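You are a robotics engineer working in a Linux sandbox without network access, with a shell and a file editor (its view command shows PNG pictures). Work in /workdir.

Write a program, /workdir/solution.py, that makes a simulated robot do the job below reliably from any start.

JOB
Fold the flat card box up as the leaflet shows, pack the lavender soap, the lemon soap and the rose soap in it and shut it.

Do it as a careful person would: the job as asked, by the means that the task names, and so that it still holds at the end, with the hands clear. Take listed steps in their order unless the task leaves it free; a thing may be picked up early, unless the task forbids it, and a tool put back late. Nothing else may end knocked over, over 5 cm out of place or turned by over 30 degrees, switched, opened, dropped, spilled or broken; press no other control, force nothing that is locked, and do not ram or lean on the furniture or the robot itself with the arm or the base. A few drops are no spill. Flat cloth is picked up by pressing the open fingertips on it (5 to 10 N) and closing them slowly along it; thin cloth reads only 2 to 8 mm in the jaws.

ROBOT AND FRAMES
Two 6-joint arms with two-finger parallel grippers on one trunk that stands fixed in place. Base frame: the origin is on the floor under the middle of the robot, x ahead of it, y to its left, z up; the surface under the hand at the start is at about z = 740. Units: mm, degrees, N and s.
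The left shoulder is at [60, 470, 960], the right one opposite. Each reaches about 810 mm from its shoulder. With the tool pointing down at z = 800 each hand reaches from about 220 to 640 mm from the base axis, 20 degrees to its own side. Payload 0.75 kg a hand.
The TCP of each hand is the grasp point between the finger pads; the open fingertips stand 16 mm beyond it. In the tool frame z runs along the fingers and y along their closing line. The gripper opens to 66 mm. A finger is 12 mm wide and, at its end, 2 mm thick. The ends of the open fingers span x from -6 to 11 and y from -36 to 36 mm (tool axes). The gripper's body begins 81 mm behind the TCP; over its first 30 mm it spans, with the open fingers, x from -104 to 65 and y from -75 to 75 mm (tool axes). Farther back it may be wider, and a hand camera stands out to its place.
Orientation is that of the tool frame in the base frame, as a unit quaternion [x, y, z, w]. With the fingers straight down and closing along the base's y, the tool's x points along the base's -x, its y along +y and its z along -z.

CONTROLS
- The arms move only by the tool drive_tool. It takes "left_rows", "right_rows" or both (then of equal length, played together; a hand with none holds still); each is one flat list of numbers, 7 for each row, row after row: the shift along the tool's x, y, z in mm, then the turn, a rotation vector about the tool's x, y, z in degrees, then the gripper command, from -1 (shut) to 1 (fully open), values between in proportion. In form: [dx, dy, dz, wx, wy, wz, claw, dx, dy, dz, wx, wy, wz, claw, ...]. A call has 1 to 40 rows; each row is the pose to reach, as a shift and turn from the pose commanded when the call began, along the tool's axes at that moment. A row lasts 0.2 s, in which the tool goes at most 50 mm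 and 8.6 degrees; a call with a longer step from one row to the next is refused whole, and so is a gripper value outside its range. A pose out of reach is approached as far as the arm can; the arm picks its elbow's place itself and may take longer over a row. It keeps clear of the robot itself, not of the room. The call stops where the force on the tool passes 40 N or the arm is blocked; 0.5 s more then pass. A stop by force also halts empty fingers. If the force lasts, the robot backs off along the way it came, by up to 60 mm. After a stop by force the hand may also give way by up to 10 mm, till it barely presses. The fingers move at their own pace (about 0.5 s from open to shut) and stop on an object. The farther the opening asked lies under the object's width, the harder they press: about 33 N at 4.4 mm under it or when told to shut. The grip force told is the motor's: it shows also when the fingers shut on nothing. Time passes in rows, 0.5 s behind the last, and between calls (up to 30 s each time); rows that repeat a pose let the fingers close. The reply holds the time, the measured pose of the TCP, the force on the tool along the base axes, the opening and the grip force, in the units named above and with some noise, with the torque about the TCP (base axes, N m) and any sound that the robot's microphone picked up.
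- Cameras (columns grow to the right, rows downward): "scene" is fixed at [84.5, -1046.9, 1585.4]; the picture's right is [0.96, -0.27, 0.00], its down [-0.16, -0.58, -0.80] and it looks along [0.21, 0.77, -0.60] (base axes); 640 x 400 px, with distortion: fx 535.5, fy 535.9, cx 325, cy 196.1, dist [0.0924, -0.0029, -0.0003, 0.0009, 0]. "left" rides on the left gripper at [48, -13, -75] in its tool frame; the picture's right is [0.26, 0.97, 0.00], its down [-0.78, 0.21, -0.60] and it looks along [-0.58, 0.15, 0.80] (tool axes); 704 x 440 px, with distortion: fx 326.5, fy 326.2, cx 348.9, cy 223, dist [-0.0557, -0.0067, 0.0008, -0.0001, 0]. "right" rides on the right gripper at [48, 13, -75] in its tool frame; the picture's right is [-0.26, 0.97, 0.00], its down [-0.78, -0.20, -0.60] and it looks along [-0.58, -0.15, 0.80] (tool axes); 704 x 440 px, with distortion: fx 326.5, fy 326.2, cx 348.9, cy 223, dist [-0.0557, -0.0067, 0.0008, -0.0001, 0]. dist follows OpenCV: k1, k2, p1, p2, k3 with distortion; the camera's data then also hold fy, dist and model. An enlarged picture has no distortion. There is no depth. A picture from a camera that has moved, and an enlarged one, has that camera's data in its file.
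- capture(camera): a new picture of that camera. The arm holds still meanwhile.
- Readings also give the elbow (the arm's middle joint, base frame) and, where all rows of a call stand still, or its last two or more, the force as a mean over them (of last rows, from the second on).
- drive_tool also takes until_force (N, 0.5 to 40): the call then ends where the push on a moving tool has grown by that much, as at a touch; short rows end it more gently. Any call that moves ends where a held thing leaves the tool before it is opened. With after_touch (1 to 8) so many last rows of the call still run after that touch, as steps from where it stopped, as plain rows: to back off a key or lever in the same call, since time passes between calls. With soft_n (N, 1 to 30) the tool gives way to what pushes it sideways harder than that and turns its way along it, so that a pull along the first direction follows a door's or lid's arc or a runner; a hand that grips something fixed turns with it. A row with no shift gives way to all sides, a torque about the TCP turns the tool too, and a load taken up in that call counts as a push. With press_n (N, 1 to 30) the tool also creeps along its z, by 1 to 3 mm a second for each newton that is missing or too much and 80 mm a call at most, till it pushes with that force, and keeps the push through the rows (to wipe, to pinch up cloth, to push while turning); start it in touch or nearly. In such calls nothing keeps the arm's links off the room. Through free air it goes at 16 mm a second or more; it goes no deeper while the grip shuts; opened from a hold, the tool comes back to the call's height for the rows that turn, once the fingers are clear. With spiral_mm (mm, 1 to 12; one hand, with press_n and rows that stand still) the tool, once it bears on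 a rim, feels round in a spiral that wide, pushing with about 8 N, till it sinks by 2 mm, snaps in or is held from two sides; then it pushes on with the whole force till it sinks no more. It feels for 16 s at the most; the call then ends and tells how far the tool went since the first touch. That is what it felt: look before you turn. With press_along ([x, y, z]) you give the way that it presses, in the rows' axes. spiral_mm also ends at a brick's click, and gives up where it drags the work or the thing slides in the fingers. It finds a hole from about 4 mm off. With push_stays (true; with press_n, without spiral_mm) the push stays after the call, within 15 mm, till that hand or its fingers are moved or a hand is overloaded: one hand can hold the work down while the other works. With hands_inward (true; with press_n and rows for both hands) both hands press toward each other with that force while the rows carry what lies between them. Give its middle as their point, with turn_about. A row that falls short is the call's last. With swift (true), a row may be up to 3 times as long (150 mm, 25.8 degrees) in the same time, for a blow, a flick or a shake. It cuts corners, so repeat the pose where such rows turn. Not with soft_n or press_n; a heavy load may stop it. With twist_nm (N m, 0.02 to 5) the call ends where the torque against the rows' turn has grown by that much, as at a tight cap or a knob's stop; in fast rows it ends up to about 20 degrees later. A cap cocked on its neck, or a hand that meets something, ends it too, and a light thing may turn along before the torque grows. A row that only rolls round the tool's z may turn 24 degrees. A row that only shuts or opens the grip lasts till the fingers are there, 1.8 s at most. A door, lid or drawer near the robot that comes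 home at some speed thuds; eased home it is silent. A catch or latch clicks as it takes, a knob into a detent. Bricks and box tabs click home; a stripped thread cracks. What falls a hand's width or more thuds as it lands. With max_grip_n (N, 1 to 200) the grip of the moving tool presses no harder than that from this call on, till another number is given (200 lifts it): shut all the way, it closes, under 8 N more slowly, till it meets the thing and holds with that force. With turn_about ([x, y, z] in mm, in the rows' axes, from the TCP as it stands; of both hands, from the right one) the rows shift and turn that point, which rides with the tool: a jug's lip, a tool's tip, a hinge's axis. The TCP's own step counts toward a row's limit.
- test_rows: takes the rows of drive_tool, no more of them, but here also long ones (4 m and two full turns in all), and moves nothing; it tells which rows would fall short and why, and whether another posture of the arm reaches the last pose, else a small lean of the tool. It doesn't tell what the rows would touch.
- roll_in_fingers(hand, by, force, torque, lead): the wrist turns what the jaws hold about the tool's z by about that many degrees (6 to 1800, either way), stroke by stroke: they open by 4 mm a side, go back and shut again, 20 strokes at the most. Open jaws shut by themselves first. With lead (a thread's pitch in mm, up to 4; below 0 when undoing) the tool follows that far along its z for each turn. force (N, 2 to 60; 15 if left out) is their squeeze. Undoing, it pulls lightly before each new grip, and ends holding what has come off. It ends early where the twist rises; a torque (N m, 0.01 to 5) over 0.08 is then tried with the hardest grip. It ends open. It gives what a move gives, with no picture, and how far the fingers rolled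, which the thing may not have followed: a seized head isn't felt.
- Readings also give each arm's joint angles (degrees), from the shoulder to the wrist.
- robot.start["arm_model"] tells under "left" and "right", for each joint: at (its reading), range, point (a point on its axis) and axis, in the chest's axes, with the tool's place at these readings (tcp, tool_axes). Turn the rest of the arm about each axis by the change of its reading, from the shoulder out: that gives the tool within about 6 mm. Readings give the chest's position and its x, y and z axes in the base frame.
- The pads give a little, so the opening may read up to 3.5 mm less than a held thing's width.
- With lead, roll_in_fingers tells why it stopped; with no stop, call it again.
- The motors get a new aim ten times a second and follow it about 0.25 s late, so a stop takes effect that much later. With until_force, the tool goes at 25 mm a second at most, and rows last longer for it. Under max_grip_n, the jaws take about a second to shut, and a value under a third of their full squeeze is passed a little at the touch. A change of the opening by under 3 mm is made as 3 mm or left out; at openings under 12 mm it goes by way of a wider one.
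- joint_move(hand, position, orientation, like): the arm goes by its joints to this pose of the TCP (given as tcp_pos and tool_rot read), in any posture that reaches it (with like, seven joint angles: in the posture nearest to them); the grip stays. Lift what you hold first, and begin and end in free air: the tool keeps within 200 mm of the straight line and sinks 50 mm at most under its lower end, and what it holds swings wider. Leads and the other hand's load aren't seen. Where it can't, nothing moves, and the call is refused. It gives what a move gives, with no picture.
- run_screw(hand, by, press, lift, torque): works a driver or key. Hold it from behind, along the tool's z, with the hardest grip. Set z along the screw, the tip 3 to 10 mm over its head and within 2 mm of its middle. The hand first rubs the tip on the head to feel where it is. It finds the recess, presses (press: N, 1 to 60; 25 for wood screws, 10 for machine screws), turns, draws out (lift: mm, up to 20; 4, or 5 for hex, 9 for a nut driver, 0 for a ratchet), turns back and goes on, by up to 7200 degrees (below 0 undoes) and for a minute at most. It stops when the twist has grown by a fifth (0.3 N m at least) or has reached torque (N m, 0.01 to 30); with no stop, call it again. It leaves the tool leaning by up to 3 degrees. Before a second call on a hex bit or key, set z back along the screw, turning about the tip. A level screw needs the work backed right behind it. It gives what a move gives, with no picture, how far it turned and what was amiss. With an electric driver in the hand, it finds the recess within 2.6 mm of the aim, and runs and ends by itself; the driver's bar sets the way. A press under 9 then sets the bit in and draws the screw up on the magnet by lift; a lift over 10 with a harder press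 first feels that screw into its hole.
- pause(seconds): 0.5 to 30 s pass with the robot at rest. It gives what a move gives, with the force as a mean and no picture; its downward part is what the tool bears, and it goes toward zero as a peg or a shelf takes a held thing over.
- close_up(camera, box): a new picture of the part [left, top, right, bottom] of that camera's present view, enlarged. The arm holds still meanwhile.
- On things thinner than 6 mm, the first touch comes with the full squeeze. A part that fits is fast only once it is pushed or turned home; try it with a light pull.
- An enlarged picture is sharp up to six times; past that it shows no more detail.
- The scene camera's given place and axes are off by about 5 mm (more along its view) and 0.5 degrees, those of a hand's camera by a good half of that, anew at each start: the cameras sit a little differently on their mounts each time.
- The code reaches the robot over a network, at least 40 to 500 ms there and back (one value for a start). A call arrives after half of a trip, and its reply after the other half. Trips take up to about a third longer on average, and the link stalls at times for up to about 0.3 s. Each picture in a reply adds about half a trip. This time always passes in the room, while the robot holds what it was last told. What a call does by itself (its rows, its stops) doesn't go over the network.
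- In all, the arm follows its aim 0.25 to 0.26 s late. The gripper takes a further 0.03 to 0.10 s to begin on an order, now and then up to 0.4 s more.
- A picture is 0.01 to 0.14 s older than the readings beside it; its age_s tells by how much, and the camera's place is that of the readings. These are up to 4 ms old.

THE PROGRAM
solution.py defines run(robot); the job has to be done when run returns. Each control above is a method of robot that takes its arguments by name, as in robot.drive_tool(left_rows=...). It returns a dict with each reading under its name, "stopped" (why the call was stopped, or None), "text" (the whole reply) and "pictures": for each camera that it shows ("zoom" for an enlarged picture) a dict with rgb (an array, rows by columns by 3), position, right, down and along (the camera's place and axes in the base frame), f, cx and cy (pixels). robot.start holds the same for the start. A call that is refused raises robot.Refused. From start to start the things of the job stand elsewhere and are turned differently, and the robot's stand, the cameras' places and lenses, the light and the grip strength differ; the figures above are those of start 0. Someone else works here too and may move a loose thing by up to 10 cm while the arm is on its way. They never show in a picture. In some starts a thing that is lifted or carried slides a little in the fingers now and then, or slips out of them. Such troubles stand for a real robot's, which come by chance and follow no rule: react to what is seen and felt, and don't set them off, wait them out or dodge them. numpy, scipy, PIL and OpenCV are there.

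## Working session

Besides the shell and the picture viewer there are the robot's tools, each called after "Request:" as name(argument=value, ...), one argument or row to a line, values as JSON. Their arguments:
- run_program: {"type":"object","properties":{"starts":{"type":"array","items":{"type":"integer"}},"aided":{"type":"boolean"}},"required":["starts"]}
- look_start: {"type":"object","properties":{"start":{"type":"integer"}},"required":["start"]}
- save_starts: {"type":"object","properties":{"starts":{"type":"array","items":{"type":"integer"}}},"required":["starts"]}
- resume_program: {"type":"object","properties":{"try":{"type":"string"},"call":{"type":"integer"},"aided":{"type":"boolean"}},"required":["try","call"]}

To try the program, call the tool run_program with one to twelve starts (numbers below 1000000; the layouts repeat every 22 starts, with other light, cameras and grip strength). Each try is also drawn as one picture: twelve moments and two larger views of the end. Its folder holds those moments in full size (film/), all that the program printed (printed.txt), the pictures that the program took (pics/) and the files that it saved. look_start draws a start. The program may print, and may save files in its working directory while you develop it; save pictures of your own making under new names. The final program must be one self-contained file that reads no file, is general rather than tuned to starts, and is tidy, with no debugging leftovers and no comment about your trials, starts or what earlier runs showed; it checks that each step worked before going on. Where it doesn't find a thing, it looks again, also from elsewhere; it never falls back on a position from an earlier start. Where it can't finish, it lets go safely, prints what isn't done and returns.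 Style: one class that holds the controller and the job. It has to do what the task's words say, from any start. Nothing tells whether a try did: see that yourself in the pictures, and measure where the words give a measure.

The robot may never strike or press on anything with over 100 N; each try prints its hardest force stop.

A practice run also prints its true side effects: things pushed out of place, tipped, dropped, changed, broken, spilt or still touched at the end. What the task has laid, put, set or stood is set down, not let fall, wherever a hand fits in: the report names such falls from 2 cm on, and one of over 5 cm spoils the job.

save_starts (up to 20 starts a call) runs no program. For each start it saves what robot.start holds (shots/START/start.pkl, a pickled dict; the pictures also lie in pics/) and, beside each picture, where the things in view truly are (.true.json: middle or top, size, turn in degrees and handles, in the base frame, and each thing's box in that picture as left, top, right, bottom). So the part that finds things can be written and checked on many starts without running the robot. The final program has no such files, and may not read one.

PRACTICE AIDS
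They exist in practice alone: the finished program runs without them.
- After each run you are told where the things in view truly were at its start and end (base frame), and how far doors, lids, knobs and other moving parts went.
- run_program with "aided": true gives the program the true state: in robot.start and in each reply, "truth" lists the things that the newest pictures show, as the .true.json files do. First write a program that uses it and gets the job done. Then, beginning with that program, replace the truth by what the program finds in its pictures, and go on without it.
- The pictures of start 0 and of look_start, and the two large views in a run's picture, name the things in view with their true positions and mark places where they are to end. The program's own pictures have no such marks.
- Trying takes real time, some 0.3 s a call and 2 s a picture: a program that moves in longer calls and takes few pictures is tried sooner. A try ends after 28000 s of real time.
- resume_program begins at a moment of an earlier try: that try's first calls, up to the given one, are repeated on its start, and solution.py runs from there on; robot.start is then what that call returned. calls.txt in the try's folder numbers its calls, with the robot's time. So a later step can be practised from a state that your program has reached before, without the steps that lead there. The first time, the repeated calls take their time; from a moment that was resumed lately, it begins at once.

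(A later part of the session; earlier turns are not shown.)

```bash
cd /workdir; cat src/3_vis.py
```

```text
    # ------------------------------------------------------------------ seeing

    @staticmethod
    def camera_pose(picture):
        pose = shift(*picture['position'])
        pose[:3, :3] = np.transpose([picture['right'], picture['down'], picture['along']])
        return pose

    @staticmethod
    def lens(picture):
        return np.array([[picture['f'], 0, picture['cx']], [0, picture.get('fy', picture['f']), picture['cy']],
                         [0, 0, 1]])

    def develop(self, picture, pose):
        """Straightens a picture and tells the green table from the tan card, whatever the colour cast."""
        lens = self.lens(picture)
        rgb = cv2.undistort(np.ascontiguousarray(picture['rgb']), lens, np.array(picture.get('dist', np.zeros(5))))
        rgb = cv2.GaussianBlur(rgb.astype(np.float32), (0, 0), .7)
        red, green, blue = np.moveaxis(rgb, -1, 0)
        warmth, yellowness = (red - green) / (red + green + 1), (green - blue) / (green + blue + 1)
        plain = (yellowness > .045) & (yellowness < .3) & (green > .5 * np.percentile(green, 85))
        warmth -= np.percentile(warmth[plain], 8) if plain.any() else 0
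        return View(rgb, lens, pose, warmth, plain & (warmth < .03), plain & (warmth > .04) & (warmth < .22))

    def capture(self, camera):
        picture = self.robot.capture(camera=camera)['pictures'][camera]
        if camera not in HANDS:
            return self.develop(picture, self.camera_pose(picture) @ self.squint)
        self.joints[camera] = self.ik(camera, self.camera_pose(picture) @ inv(self.mount0[camera]))
        return self.develop(picture, self.tool(camera) @ self.mount[camera])

    @staticmethod
    def project(lens, pose, points):
        local = apply(inv(pose), points)
        return local[..., :2] / np.maximum(local[..., 2:], 10) * lens.diagonal()[:2] + lens[:2, 2]

    @staticmethod
    def sample(image, pixels):
        return map_coordinates(image.astype(np.float32), [pixels[..., 1], pixels[..., 0]], order=1)

    def from_above(self, view, image):
        """An image of a view, laid on the map of the table."""
        points = MAP.reshape(-1, 3) + (self.box[2, 3] - TABLE) * UP
        return self.sample(image, self.project(view.lens, view.pose, points)).reshape(MAP.shape[:2])

    def footprint(self, box, eye=1e6 * UP):
        """The squares of the map that the card hides from an eye."""
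        covered = np.zeros(MAP.shape[:2], np.uint8)
        for name, frame in self.panel_frames(box).items():
            rays = apply(frame, LOCAL[name]) - eye
            corners = eye + rays * (box[2, 3] - eye[2]) / np.minimum(rays[:, 2:], -30)
            cv2.fillPoly(covered, [np.round((corners - MAP[0, 0])[:, 1::-1] / CELL * 16).astype(np.int32)], 1, shift=4)
        return covered > 0

    def find_card(self, views, headings):
        """The pose in which the card's outline best parts card from table in these views, and how well."""
        seen = sum(self.from_above(v, v.card) - self.from_above(v, v.table) for v in views).clip(-1, 1)
        middle, half, found = np.array(MAP.shape[:2]) // 2, 85, []
        eye = views[0].pose[:3, 3] - self.box[:3, 3] + MAP[tuple(middle)]
        for turn in headings:
            depth = distance_map(~self.footprint(shift(*MAP[tuple(middle)]) @ rz(turn), eye))
            depth = depth[middle[0] - half:middle[0] + half + 1, middle[1] - half:middle[1] + half + 1]
            pattern = np.where(abs(depth) < 35, np.sign(depth), .1 * (depth > 0))
            score = cv2.filter2D(seen, -1, pattern, borderType=cv2.BORDER_CONSTANT) / abs(pattern).sum()
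            best = np.unravel_index(score.argmax(), score.shape)
            found.append((score[best], turn, *MAP[best][:2]))
        score, turn, x, y = max(found)
        return shift(x, y, self.box[2, 3]) @ rz(turn), score

    def rim(self, frames, points=RIM_POINT, chosen=slice(None)):
        """Points given in the frames of the rim's panels, in the base frame."""
        return apply(np.array(list(frames.values()))[RIM_PANEL[chosen]], points[:, None])[:, 0]

    def silhouette(self, view, frames):
        """The rim's samples on the card's silhouette: numbers, points, pixels and outward normals."""
        def pixels(points):
            return self.project(view.lens, view.pose, self.rim(frames, points))

        middle, face = pixels(RIM_POINT), np.array([0, 0, CARD / 2])
        normals = unit((pixels(RIM_POINT + RIM_ALONG) - middle)[:, ::-1] * [1, -1])
        normals *= np.sign(((pixels(RIM_POINT + RIM_OUT) - middle) * normals).sum(1))[:, None]
        points = RIM_POINT + face * np.sign(((pixels(RIM_POINT + face) - middle) * normals).sum(1))[:, None]
        covered = np.zeros(view.warmth.shape, np.uint8)
        for name, frame in frames.items():
            corners = self.project(view.lens, view.pose, apply(frame, np.vstack([LOCAL[name] + face,
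                                                                                 LOCAL[name] - face])))
            cv2.fillConvexPoly(covered, cv2.convexHull(np.round(corners).astype(np.int32)), 1)
        places = pixels(points)
        free = sum(self.sample(covered, places + step * normals) for step in (3, 6)) == 0
        chosen = np.flatnonzero(free & (places > 0).all(1) & (places < covered.shape[::-1]).all(1))
        return chosen, points[chosen], places[chosen], normals[chosen]

    def borders(self, view, frames, reach):
        """Pairs the silhouette's samples with borders of card and table within reach."""
        chosen, points, places, normals = self.silhouette(view, frames)
        steps = np.arange(-reach - 4, reach + 4.1, .5)
        lines = places[:, None] + normals[:, None] * steps[:, None]
        warmth = self.sample(view.warmth, lines)
        drop = (warmth[:, 6:-10] - warmth[:, 10:-6]) * (
            self.sample(view.card, lines[:, :-16]) * self.sample(view.table, lines[:, 16:]) > .5)
        best, row = drop[:, 1:-1].argmax(1) + 1, np.arange(len(drop))
        before, peak, after = (drop[row, best + k] for k in (-1, 0, 1))
        offsets = steps[best + 8] + np.clip((before - after) / (4 * (before - 2 * peak + after) - 1e-9), -.25, .25)
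        good = peak > .015
        return chosen[good], points[good], (places + normals * offsets[:, None])[good], normals[good]

    def fit_card(self, views, box, leeway, hinges=(), reaches=(24, 14, 8, 4, 3)):
        """Fits the box's pose and the hinges whose angles are given to its silhouette in views.

        leeway says how far the pose may stray in each of its six ways.
        Returns the pose, the angles and the number of samples that agree."""
        guess = np.r_[np.zeros(6), [hinges[name] for name in hinges]]
        spread, x, errors = np.r_[leeway, np.full(len(hinges), 15)], guess, np.zeros(0)

        def frames(x):
            return self.panel_frames(box @ to_pose(x[:6]), **dict(zip(hinges, x[6:])))

        def residuals(x):
            placed = frames(x)
            return np.concatenate([((self.project(v.lens, v.pose, self.rim(placed, points, chosen)) - pixels)
                                    * normals).sum(1) for v, (chosen, points, pixels, normals) in zip(views, pairs)])

        for reach in reaches:
            pairs = [self.borders(view, frames(x), reach) for view in views]
            soft = max(reach / 6, .5)
            x = least_squares(lambda x: np.r_[np.arcsinh(residuals(x) / soft) * 2, (x - guess) / spread * 3], x,
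                              loss='cauchy' if reach < 20 else 'linear', f_scale=3, x_scale=spread, max_nfev=12).x
            errors = residuals(x)
        return box @ to_pose(x[:6]), dict(zip(hinges, x[6:])), (abs(errors) < 1.2).sum()

    def viewpoints(self, hand, points, near=210, far=330, count=2000):
        """Free postures in which a hand's camera faces points, and the share of them that each sees."""
        middle, uniform, other = points.mean(0), self.random.uniform, OTHER[hand]
        poses = pointing(heading(middle - SHOULDER[hand]) + uniform(-75, 75, count), uniform(0, 55, count),
                         uniform(-170, 170, count))
        cameras = poses @ self.mount[hand]
        gaze = unit(cameras[:, :3, 2] - uniform(0, .3, (count, 1)) * cameras[:, :3, 1])
        poses[:, :3, 3] = (middle + uniform(-30, 30, (count, 3)) - gaze * uniform(near, far, (count, 1))
                           - cameras[:, :3, 3])
        q = self.ik(hand, poses)
        q = q[(self.ease(q) > 8) & (gaze[:, 2] < -.65)]
        q = q[np.minimum(self.clearance(hand, q, OPEN, self.panel_frames()), self.apart(hand, q, OPEN)) > 35]
        cameras, (lens, size) = self.fk(hand, q) @ self.mount[hand], self.optics[hand]
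        pixels = self.project(lens, cameras, points)
        seen = ((pixels > 10) & (pixels < np.subtract(size, 10))).all(-1)
        eyes = cameras[:, None, :3, 3]
        rays = points - eyes
        seen &= (eyes + rays * (PLATE_TOP - eyes[..., 2:]) / rays[..., 2:])[..., 0] > PLATE_FRONT
        seen &= points[:, 0] > PLATE_FRONT
        seen &= (pixels[..., 1] < .62 * size[1]) | (abs(pixels[..., 0] / size[0] - .5) < .1)
        own, radii = self.spheres(hand, q, OPEN)
        for centres, sizes in ((own[:, :len(FINGERS)], radii[:len(FINGERS)] + 3),
                               self.spheres(other, self.wanted(other), self.gap[other])):
            along = np.maximum(unit(rays) @ np.swapaxes(centres - eyes, -1, -2), 0)
            seen &= (((centres - eyes) ** 2).sum(-1)[:, None] - along ** 2 > sizes ** 2).all(-1)
        return q, seen.mean(1)

    def outer_rim(self):
        """Some points of the card's silhouette as seen from straight above."""
        frames = self.panel_frames()
        points = self.rim(frames)
        return points[self.lookup(distance_map(~self.footprint(self.box)), points) < 6][::5]

    def survey(self, hand, count=7):
        """Pictures of the flat blank from postures that differ much: the joints' readings, views and fits."""
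        q, share = self.viewpoints(hand, self.outer_rim())
        q = q[share > .7 * share.max(initial=0)]
        if len(q) < count:
            raise Trouble('the blank cannot be seen well enough')
        chosen = [q[q[:, 5].argmin()]]
        while len(chosen) < count:
            chosen.append(q[np.linalg.norm((q[:, None] - chosen) * [2, 1.5, 1, 1, 1, .6], axis=-1).min(1).argmax()])
        found = []
        for posture in sorted(chosen, key=lambda posture: posture[5]):
            self.travel(hand, Way(self.fk(hand, posture), OPEN))
            view = self.capture(hand)
            box, _ = self.find_card([view], heading(self.box[:3, 0]) + np.arange(-12, 13, 3))
            box, _, agreeing = self.fit_card([view], box, [100, 100, 50, 20, 20, 30], reaches=(36, 24, 14, 8, 4, 3, 3))
            if agreeing > 80:
                found.append((hand, self.joints[hand], view, inv(view.pose) @ box))
        if len(found) < 4:
            raise Trouble('the blank is not where it seemed to be')
        self.park(hand)
        return found

    def calibrate(self, sightings, touches=()):
        """Finds the joints' offsets, the cameras' mounts and the blank's pose that explain what was seen and felt.

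        Returns how badly each sighting fits."""
        ahead, start = shift(0, 0, 150), self.box

        def unpack(x):
            self.box = start @ shift(*x[:3]) @ rz(x[3])
            for hand, (offset, mount) in zip(HANDS, x[4:].reshape(2, 2, 6)):
                self.offset[hand], self.mount[hand] = offset, self.mount0[hand] @ to_pose(mount)

        def residuals(x):
            unpack(x)
            errors = [to_vector(inv(self.fk(h, q + self.offset[h]) @ self.mount[h] @ ahead) @ self.box
                                @ inv(sighted) @ ahead) * [2, 2, 2, 8, 8, 8] for h, q, _, sighted in sightings]
            heights = [apply(self.fk(h, q + self.offset[h]), TIP)[2] - self.box[2, 3] - CARD for h, q in touches]
            return np.r_[np.ravel(errors), np.multiply(heights, 5), x[4:] / np.tile([1, 1, 1, 2, 2, 2, 3, 3, 4, .4, .4, .4], 2),
                         (self.box[2, 3] - TABLE) / 3]

        fit = least_squares(residuals, np.zeros(28), loss='soft_l1', f_scale=2)
        unpack(fit.x)
        return abs(fit.fun[:6 * len(sightings)]).reshape(-1, 6).max(1)

    def map_table(self, scenes, sightings):
        """Aims the scene camera by the blank, and maps the table's top, what lies on it, and the tall white leaflet."""
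        sighted, _ = self.find_card(scenes, [heading(self.box[:3, 0])])
        seen, true = unit(apply(inv(scenes[0].pose), [sighted[:3, 3], self.box[:3, 3]]))
        self.squint = to_pose(np.r_[0, 0, 0, np.degrees(np.cross(seen, true))])
        views = ([view._replace(pose=view.pose @ self.squint) for view in scenes]
                 + [view._replace(pose=self.fk(h, q + self.offset[h]) @ self.mount[h]) for h, q, view, _ in sightings])
        free, white = self.footprint(self.box), np.zeros(MAP.shape[:2], bool)
        for view in views:
            low, high = view.rgb.min(-1), view.rgb.max(-1)
            free |= self.from_above(view, view.table) > .9
            white |= self.from_above(view, ~view.table & ~view.card & (low > .75 * high)
                                     & (low > .6 * np.percentile(high, 85))) > .5
        free = ~solid(~free)
        top = cv2.fillConvexPoly(np.zeros(free.shape, np.uint8),
                                 cv2.convexHull(np.argwhere(free)[:, ::-1].astype(np.int32)), 1) > 0
        self.top, self.room = distance_map(~top), distance_map(solid(top & ~free) & (MAP[..., 0] > PLATE_FRONT + 15))
        white = distance_map(distance_map(white & ~free) < 30) < -30
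        broad = distance_map(distance_map(white) < -65) < 100
        self.tall = distance_map(broad & ~free & (MAP[..., 0] > PLATE_FRONT + 100) & (distance_map(top) < 120))
        ahead, behind = self.lookup(self.tall, apply(self.box, [0, -85, 0]) + np.multiply.outer([100, -100], np.eye(2, 3)))
        self.lean = .47 * np.r_[unit(behind - ahead), 0]
        self.soaps = {**self.find_soaps(views[0]), **self.find_soaps(views[1])}

    def get_bearings(self):
        """Finds the blank, learns the true places of hands and cameras from it, and maps the table."""
        self.squint = np.eye(4)
        scenes = [self.capture('scene')]
        for hand in HANDS:
            self.settle(hand, self.ik(hand, self.park_pose(hand)))
        scenes.append(self.capture('scene'))
        self.box, score = self.find_card(scenes, range(0, 360, 4))
        if score < .3:
            self.box, score = self.find_card(scenes + [self.capture(hand) for hand in HANDS], range(0, 360, 4))
        self.tall = distance_map((distance_map(self.footprint(self.box)) > 90) & (MAP[..., 0] > PLATE_FRONT + 100))
        sightings = self.survey('right') + self.survey('left')
        errors = self.calibrate(sightings)
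        if np.median(errors) > 4 or (errors > 15).sum() > 2 or errors[-2:].min() > 15:
            raise Trouble('the cameras do not agree on where the blank lies')
        sightings = [sighting for sighting, error in zip(sightings, errors) if error <= 15]
        self.map_table(scenes, sightings)
        self.calibrate(sightings, [(hand, self.touch_floor(hand)) for hand in HANDS])
        self.map_table(scenes, sightings)
```

```bash
cd /workdir; cat src/4_plan.py src/6_move.py
```

```text
    # ------------------------------------------------------------------ choosing how to do a step

    def postures(self, hand, poses, gaps, forces, panels=None, tips=6):
        """For poses in the base frame: the true joint angles, those to command, and the margin that they leave."""
        q = self.ik(hand, poses)
        margin = self.ease(q)
        commanded, good = q.copy(), margin > 0
        gaps, forces = np.broadcast_to(gaps, margin.shape), np.broadcast_to(forces, margin.shape + (3,))
        commanded[good] += self.yielding(hand, q[good], forces[good])
        margin[good] = np.min([margin[good], self.ease(commanded[good]) + 15, self.off_robot(hand, commanded[good]),
                               self.clearance(hand, q[good], gaps[good], panels, tips)], axis=0)
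        return q, commanded - self.offset[hand], margin

    def card_room(self, box, **angles):
        """How far the card keeps from the robot's plate and the things on the table, and its floor from the edge."""
        points = self.rim(self.panel_frames(box, **angles))
        above = np.maximum(points[:, 2] - PLATE_TOP, PLATE_BOTTOM - points[:, 2] + box[2, 3] - TABLE + 4)
        plate = np.maximum(points[:, 0] - PLATE_FRONT, 4 * above)
        beside = np.where(points[:, 2] < box[2, 3] + 40, self.lookup(self.room, points), self.lookup(self.tall, points))
        borne = self.lookup(self.top, points) + 70 * (RIM_PANEL > 0)
        return min(plate.min(), beside.min() + 4, borne.min())

    def presses(self, hand, box, spots, count, tilt=50):
        """Random poses within reach, the steepest first, in which shut fingers press on spots of the box's floor."""
        uniform, tries = self.random.uniform, 8 * count
        points = apply(box, [(x, y, CARD) for x, y in spots])[self.random.integers(len(spots), size=tries)]
        outward = heading(points - SHOULDER[hand])
        sway = uniform(-1, 1, tries) * uniform(60, 180, tries)
        poses = tip_at(points, pointing(outward + sway, uniform(0, tilt, tries), sway + uniform(-180, 180, tries)))
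        poses = poses[self.ease(self.ik(hand, poses)) > 8][:count]
        return poses[poses[:, 2, 2].argsort()]

    @staticmethod
    def bracing(force, pinch, tip=0.):
        """The force with which one hand holds the card against the other's."""
        return np.multiply(force, [-1, -1, 0]) * (.9 if tip else .6) - (0 if tip else 18 if pinch else 22) * UP

    def holds(self, hand, box, spots, keys, moving):
        """Poses in which a hand may hold the card down during keys: poses, margins, true and commanded spheres."""
        poses = self.presses(hand, box, spots, 400) if spots else box @ self.wall_grips(FRONT)
        if box is self.box and hand in self.holding and self.pinching[hand] != bool(spots) and (not spots or min(
                np.linalg.norm(apply(inv(box) @ self.holding[hand], TIP)[:2] - spots, axis=1)) < 22):
            poses = np.concatenate([[self.holding[hand]], poses])
        force = box[:3, :3] @ self.bracing(max((key.force for key in keys), key=np.linalg.norm), not spots)
        q, commanded, margin = self.postures(hand, poses, 0 if spots else 36, force, self.panel_frames(box),
                                             10 if spots else 14)
        for key in keys[::3]:
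            panels = {name: frame for name, frame in self.panel_frames(box, **key.angles).items() if name in moving}
            good = margin > 0
            margin[good] = np.minimum(margin[good], self.clearance(hand, q[good], 0, panels, 10))
        good = margin > 0
        return (inv(box) @ poses[good], margin[good], self.spheres(hand, q[good], 0)[0],
                self.spheres(hand, commanded[good], OPEN)[0])

    def key_margins(self, hand, box, poses, gaps, forces, panels):
        """The margins that keys leave; low fingertips need the bare table under them, and a hard push a bent elbow."""
        tips = apply(box @ poses, TIP)
        ground = np.minimum(self.lookup(self.room, tips) - gaps / 2 - 8, self.lookup(self.top, tips) + 5)
        q, commanded, margins = self.postures(hand, box @ poses, gaps, forces @ box[:3, :3].T, panels)
        loaded = (commanded + self.offset[hand] - q)[..., 1] < -.55
        margins = np.minimum(margins, np.where(loaded, np.maximum((q[..., 2] - 22) / 4.5, 4.1), np.inf))
        return q, commanded, np.minimum(margins, np.maximum(ground, tips[..., 2] - box[2, 3] - BOARD)).min(1)

    def best_plan(self, box, step, enough=10.):
        """The first way of doing a step that leaves enough margin, or else the widest."""
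        best, options = Plan(), step.options
        card = min(self.card_room(box, **key.angles) for key in options[0][0][::2])
        still = {name: frame for name, frame in self.panel_frames(box).items() if name not in step.moving}
        poses, gaps, forces = (np.array([[key[i] for key in keys] for keys, _ in options]) for i in range(3))
        for hand in sorted(HANDS, key=lambda hand: hand in self.holding) if card > 0 else ():
            q = self.ik(hand, box @ poses)
            reached = np.flatnonzero((self.ease(q).min(1) > best.margin) & (abs(np.diff(q, axis=1)).max((1, 2)) < 120))
            for some in (slice(3, None, 9), slice(None)):
                q, commanded, margins = self.key_margins(hand, box, poses[reached, some], gaps[reached, some],
                                                         forces[reached, some], still)
                reached, q, commanded, margins = (a[margins > best.margin] for a in (reached, q, commanded, margins))
            margins, known = np.minimum(margins, min(card, enough)), {}
            for i in np.argsort(-margins, kind='stable')[:40]:
                keys, spots = options[reached[i]]
                held = [key for key in keys if key.held]
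                if margins[i] <= best.margin:
                    break
                if str(spots) not in known:
                    known[str(spots)] = self.holds(OTHER[hand], box, spots, held, step.moving)
                holds, room, true, pressed = known[str(spots)]
                own, forced = self.spheres(hand, q[i], gaps[reached[i]])[0], self.spheres(hand, commanded[i], OPEN)[0]
                live = np.arange(len(holds))
                room = np.minimum(room, margins[i])
                for k in sorted(range(len(held)), key=lambda k: (len(held) - k - 1) % 5):
                    room[live] = np.min([room[live], self.between(true[live], own[k]) - 6,
                                         self.between(pressed[live], forced[k], links_only=True)], axis=0)
                    live = live[room[live] > best.margin]
                if len(live):
                    pick = live[room[live].argmax()]
                    best = Plan(room[pick], hand, keys, holds[pick], not spots, step.hinges)
            if best.margin >= enough:
                break
        return best

    def any_plan(self, box, steps):
        """A plan for the first of some steps that leaves enough margin, or else for the widest."""
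        best = Plan()
        for step in steps:
            if best.margin < 10:
                best = max(best, self.best_plan(box, step), key=lambda plan: plan.margin)
        return best

    # ------------------------------------------------------------------ working on the card

    def press(self, hand, pose, force=22.):
        """Sets shut fingers down in a pose given in the box's frame, and presses."""
        pose = self.box @ pose
        self.travel(hand, Way(shift(0, 0, 25) @ pose, 0))
        self.move({hand: [Way(shift(0, 0, 3) @ pose, 0)]})
        self.move({hand: [Way(pose, 0, -2 * UP), Way(pose, 0, -force * UP)]}, speed=15)
        self.holding[hand], self.pinching[hand] = pose, False

    def pinch(self, hand, pose):
        """Takes an upright wall from above, in a pose given in the box's frame."""
        pose = self.box @ pose
        self.travel(hand, Way(shift(0, 0, 50) @ pose, 36))
        self.move({hand: [Way(pose, 36), Way(pose, 0), Way(pose, 0)]}, max_grip_n=200)
        self.holding[hand], self.pinching[hand] = pose, True
        self.check_grip(hand, (SINGLE[0], DOUBLE[1]))

    def check_grip(self, hand, wanted):
        if not wanted[0] < self.reply[hand + '_opening'] < wanted[1]:
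            raise Trouble(f'the {hand} hand does not hold the card as it should')

    def let_go(self, *hands):
        """Takes hands that hold the card off it."""
        for hand in hands or HANDS:
            if self.holding.pop(hand, None) is not None:
                self.watched = False
                pose, (gap, rise) = self.tool(hand), (30, 50) if self.pinching[hand] else (0, 25)
                self.move({hand: [Way(pose, 0), Way(pose, gap), Way(shift(0, 0, rise) @ pose, gap)]})

    def touch_floor(self, hand):
        """The joints' readings with the fingertips resting on the box's floor."""
        poses = self.presses(hand, self.box, [(30, 0), (30, 50), (-30, 50)], 400, tilt=35)
        margin = self.postures(hand, poses, 0, np.zeros(3), tips=10)[2] - 200 * poses[:, 2, 2]
        self.press(hand, inv(self.box) @ poses[margin.argmax()], force=6)
        joints = self.joints[hand]
        self.let_go()
        self.park(hand)
        return joints

    def spare_arm(self, hand, way, before):
        """Fits a waypoint to an outstretched arm.

        Its friction reads as a force, so it may push less; and its shoulder cannot rise under load,
        so the tool tilts a little and the elbow lifts instead."""
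        tip, q = apply(way.pose, TIP), self.ik(hand, way.pose)
        pivot, shares = shift(*tip) @ rz(heading(tip - SHOULDER[hand])), np.linspace(.5, 1, 21)
        readings = np.outer(shares, way.force) + min(21, 1000 / q[2]) * pivot[:3, 0] - 5 * UP
        way = way._replace(force=way.force * shares[np.linalg.norm(readings, axis=1) < 31].max(initial=.5))
        if not self.yielding(hand, q, way.force)[1] < -.4:
            return way
        tilts = np.linspace(-4, 4, 161)
        poses = pivot @ ry(tilts) @ inv(pivot) @ way.pose
        q = self.ik(hand, poses)
        rise = np.maximum(self.ik(hand, before)[1] - q[:, 1], 0)
        return way._replace(pose=poses[(abs(tilts) + np.where(self.ease(q) > 0, 20 * rise, 999)).argmin()])

    def follow(self, hand, keys, limit=8.):
        """Takes a hand through keys while the other braces the card; returns the lag at each tracked key."""
        other, turn, extra, lags, pending, braces = OTHER[hand], self.box[:3, :3], 0., [], [], []
        self.watched = False
        for key, following in zip(keys, keys[1:] + [None]):
            if not key.speed:
                self.read(self.robot.pause(seconds=5))
                continue
            if not key.held and other in self.holding:
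                self.let_go(other)
                self.park(other)
            track = np.zeros(3) if key.track is None else turn @ key.track
            pending.append(self.spare_arm(hand, Way(self.box @ key.pose, key.gap, turn @ key.force + extra * track),
                                          pending[-1].pose if pending else self.fk(hand, self.wanted(hand))))
            if other in self.holding:
                pivot = self.box @ shift(0, np.sign(key.tip) * PANELS['front wall'].hinge[1], 0)
                braces.append(Way(pivot @ rx(-key.tip) @ inv(pivot) @ self.holding[other], 0,
                                  self.bracing(pending[-1].force, self.pinching[other], key.tip)))
            if (key.track is None and not key.grip and following
                    and (following.speed, following.squeeze) == (key.speed, key.squeeze)):
                continue
            self.move({hand: pending, other: braces} if braces else {hand: pending}, key.speed, max_grip_n=key.squeeze)
            if key.grip:
                self.check_grip(hand, key.grip)
            self.angles.update(key.angles)
            if key.track is not None:
                q, tip = self.wanted(hand), apply(pending[-1].pose, TIP)
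                give = (apply(self.fk(hand, q + self.yielding(hand, q, track)), TIP) - tip) @ track
                lags.append((tip - apply(self.tool(hand), TIP)) @ track)
                extra = np.clip(extra + .8 * lags[-1] / give, -limit / 4, limit)
            self.note(hand, key, extra)
            pending, braces = [], []
        return lags

    def note(self, hand, key, extra):
        pass

    def perform(self, plan):
        """Lets one hand hold the card, makes sure of its place, and takes the other through the plan's keys."""
        other, planned, self.doubtful = OTHER[plan.hand], self.box, plan.hinges
        self.let_go(plan.hand)
        if other not in self.holding or abs(self.holding[other] - self.box @ plan.hold).max() > .01:
            self.let_go(other)
            if min(self.apart(other, np.array([self.wanted(other), self.ik(other, self.box @ plan.hold)]), OPEN)) < 60:
                self.park(*HANDS if self.tool(other)[2, 3] > self.tool(plan.hand)[2, 3] else [plan.hand])
            (self.pinch if plan.pinch else self.press)(other, plan.hold)
        if not self.watched:
            self.look(plan.hand)
        if np.linalg.norm(to_vector(inv(planned) @ self.box) * [1, 1, 1, 2, 2, 2]) > 14:
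            raise Trouble('the box has left its place')
        self.travel(plan.hand, Way(self.box @ plan.keys[0].pose, plan.keys[0].gap))
        return self.follow(plan.hand, plan.keys)

    def view_from(self, hand, points, judge=None, **limits):
        """Takes a free hand to where its camera sees points well, and takes a picture."""
        q, share = self.viewpoints(hand, points, **limits)
        if not len(q):
            raise Trouble('there is no place to look from')
        merit = share - np.linalg.norm((q - self.wanted(hand)) * [2, 2, 1.5, 1, 1, 1], axis=1) / 1200
        if judge:
            merit += judge((self.fk(hand, q) @ self.mount[hand])[:, :3, 3])
        self.travel(hand, Way(self.fk(hand, q[merit.argmax()]), OPEN))
        return self.capture(hand)

    def guess_angles(self, view, hinges):
        """The angles of some hinges at which the box covers the most card and the least table in a view."""
        evidence = view.card[::2, ::2].astype(int) - view.table[::2, ::2]

        def merit(angles):
            covered = np.zeros(evidence.shape, np.uint8)
            for name, frame in self.panel_frames(**angles).items():
                corners = self.project(view.lens, view.pose, apply(frame, LOCAL[name]))
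                cv2.fillPoly(covered, [np.round(corners * 8).astype(np.int32)], 1, shift=4)
            return evidence[covered > 0].sum() - sum(abs(angles[name] - self.angles[name]) for name in hinges) / 4

        ranges = [range(-40 * (name in EARS), 105, 4 * len(hinges)) for name in hinges]
        return max((dict(zip(hinges, angles)) for angles in product(*ranges)), key=merit)

    def locate(self, view, hinges=()):
        """Corrects the box's pose and the angles of some hinges from a view; tells whether it shows the box."""
        leeway, expected = [15, 15, .3, .1, .1, 4], {name: self.angles[name] for name in hinges}
        fits = [self.fit_card([view], self.box, leeway, guess, (10, 6, 4, 3))
                for guess in [expected] + [self.guess_angles(view, hinges)] * bool(hinges)]
        likely = max(fits, key=lambda fit: fit[2])[1]
        self.angles.update(likely)
        found = self.find_card([view], heading(self.box[:3, 0]) + np.arange(-30, 31, 3))[0]
        fits += [self.fit_card([view], box, leeway, likely) for box in (self.box, found)]
        box, angles, agreeing = max(fits, key=lambda fit: fit[2])
        self.note_fit(fits)
        if agreeing < 50:
            self.angles.update(expected)
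            return False
        self.box = shift(*box[:2, 3], self.box[2, 3]) @ rz(heading(box[:3, 0]))
        self.angles.update(angles)
        return True

    def note_fit(self, fits):
        pass

    def look(self, hand, *hinges):
        """Looks at the card with a free hand, and measures its place and the angles of some hinges."""
        def telling(eyes):
            """A wall is best seen from within and the shut lid from behind: then the edge stands against the table."""
            local = apply(inv(self.panel_frames()[hinges[-1]]), eyes) - [LENGTH[hinges[-1]], 0, 0]
            best = -140 if hinges[-1] == 'lid' and self.angles['lid'] > 70 else 28
            return -np.maximum(abs(heading(local[:, ::2]) - best) - 14, 0) / 40

        for _ in range(3):
            points = self.outer_rim()
            if hinges:
                own = np.isin(RIM_PANEL, [NAMES.index(name) for name in CHAINS.get(hinges[0], hinges)])
                points = np.vstack([points[::2], *(self.rim(self.panel_frames(**{hinges[0]: angle}))[own][::5]
                                                   for angle in (0, self.angles[hinges[0]]))])
            if self.locate(self.view_from(hand, points, telling if hinges else None), hinges):
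                self.looker, self.watched = hand, OTHER[hand] in self.holding
                return
            self.park(hand)
            box, score = self.find_card([self.capture('scene')], heading(self.box[:3, 0]) + np.arange(-60, 61, 4))
            if score > .25:
                self.box = box
        raise Trouble('the box is not to be seen')

    # ------------------------------------------------------------------ moving the box

    def wall_grips(self, walls=NAMES):
        """Poses, in the box's frame, in which the jaws take an upright wall from above."""
        spots = {name: (25, 0) for name in SIDES if name in walls and abs(self.angles[name] - 90) < 20}
        if self.angles['inner wall'] > 80:
            spots = {'front wall': (18, 3.5), **spots}
        return np.array([tip_at(apply(self.crease(name) @ ry(-self.angles[name]), [height, along, inward]),
                                self.crease(name) @ ry(90 - self.angles[name]) @ rx(sway) @ pointing(180, 0, flip))
                         for (name, (height, inward)), sway, along, flip in product(
                             spots.items(), (0, -18, 18, -36, 36), (0, -35, 35, -60, 60), (90, -90))])

    def way_to(self, goal):
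        """A hand and its pose on the card that can take the box to a goal: by a wall, or else by pressing."""
        boxes, best = [blend(self.box, goal, t) for t in np.linspace(0, 1, 17)], (3., None, None)
        if min(map(self.card_room, boxes[1:])) < min(7, self.card_room(self.box) - 1):
            return None
        grips = self.wall_grips()
        for hand in HANDS:
            poses = grips if len(grips) else inv(self.box) @ self.presses(hand, self.box, [(0, 0)], 200, tilt=20)
            if len(poses):
                margin = np.min([self.postures(hand, box @ poses, 36 * bool(len(grips)), np.zeros(3),
                                               self.panel_frames(box), 14)[2] for box in boxes[::4]], axis=0).clip(max=10)
                best = max(best, (margin.max(), hand, poses[margin.argmax()]), key=lambda way: way[0])
        return best[1:] if best[1] else None

    def carry(self, hand, grip, goal):
        """Takes the box to a new place by one of its walls."""
        self.pinch(hand, grip)
        self.move({hand: [Way(shift(0, 0, 2) @ blend(self.box, goal, t) @ grip, 0) for t in np.linspace(0, 1, 5)]
                   + [Way(goal @ grip, 0)]}, speed=70, turn=15)
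        self.box = goal
        self.let_go()

    def drag(self, hand, hold, wanted, force):
        """Presses the fingertips on a thing and shifts it; returns how far they got."""
        self.press(hand, hold, force)
        start, pull = apply(self.tool(hand), TIP), np.zeros(3)
        for attempt in range(4):
            lag = (start + wanted - apply(self.tool(hand), TIP)) * [1, 1, 0]
            if np.linalg.norm(lag) < 5:
                break
            pull += .3 * force * unit(lag) if attempt == 0 else .15 * lag.clip(-12, 12)
            self.move({hand: [Way(shift(*wanted) @ self.box @ hold, 0, pull - force * UP)]}, speed=40)
        moved = (apply(self.tool(hand), TIP) - start) * [1, 1, 0]
        self.let_go()
        return moved

    def slide(self, hand, hold, goal):
        """Pushes the flat blank to a new place."""
        self.box = shift(*self.drag(hand, hold, (goal - self.box)[:3, 3], 12.)) @ self.box

    def places(self):
        """Poses that the box might be given, those that suit both arms first."""
        now = heading(self.box[:3, 0])
        turns = now + np.arange(-48, 49, 12) if len(self.wall_grips()) else [now]
        found = np.array(list(product(range(250, 470, 15), range(-240, 121, 20), turns)), float)
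        found += self.random.uniform(-1, 1, 3) * [7, 10, 6 * (len(turns) > 1)] * bool(self.again)
        effort = (np.linalg.norm((found - [350, -20, 0]) * [1, 1, 2.5], axis=1)
                  + np.linalg.norm((found - [*self.box[:2, 3], now]) * [1, 1, 2.5], axis=1) / 2)
        return (shift(x, y, self.box[2, 3]) @ rz(turn) for x, y, turn in found[effort.argsort()])

    def arrange(self, planner, step):
        """Plans a step, and first moves the box if the step cannot be done where it lies."""
        for least in (3, 3, 2, 1):
            plan = planner(self.box, step)
            if plan.margin > least:
                return plan
            found, tried = [], 0
            for goal in self.places():
                if self.card_room(goal) > max(12 - 2 * self.again, 6):
                    margin, tried = planner(goal, step).margin, tried + 1
                    if margin > max(4 - self.again, 2) and (way := self.way_to(goal)):
                        found.append((margin, goal, way))
                    if found and found[-1][0] >= 10 or len(found) > 12 or tried > 400:
                        break
            if not found:
                break
            _, goal, (hand, pose) = max(found, key=lambda option: option[0])
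            self.let_go()
            self.park(OTHER[hand])
            (self.carry if len(self.wall_grips()) else self.slide)(hand, pose, goal)
            self.look(hand)
        raise Trouble('there is no place for the box where the hands can work on it')
```

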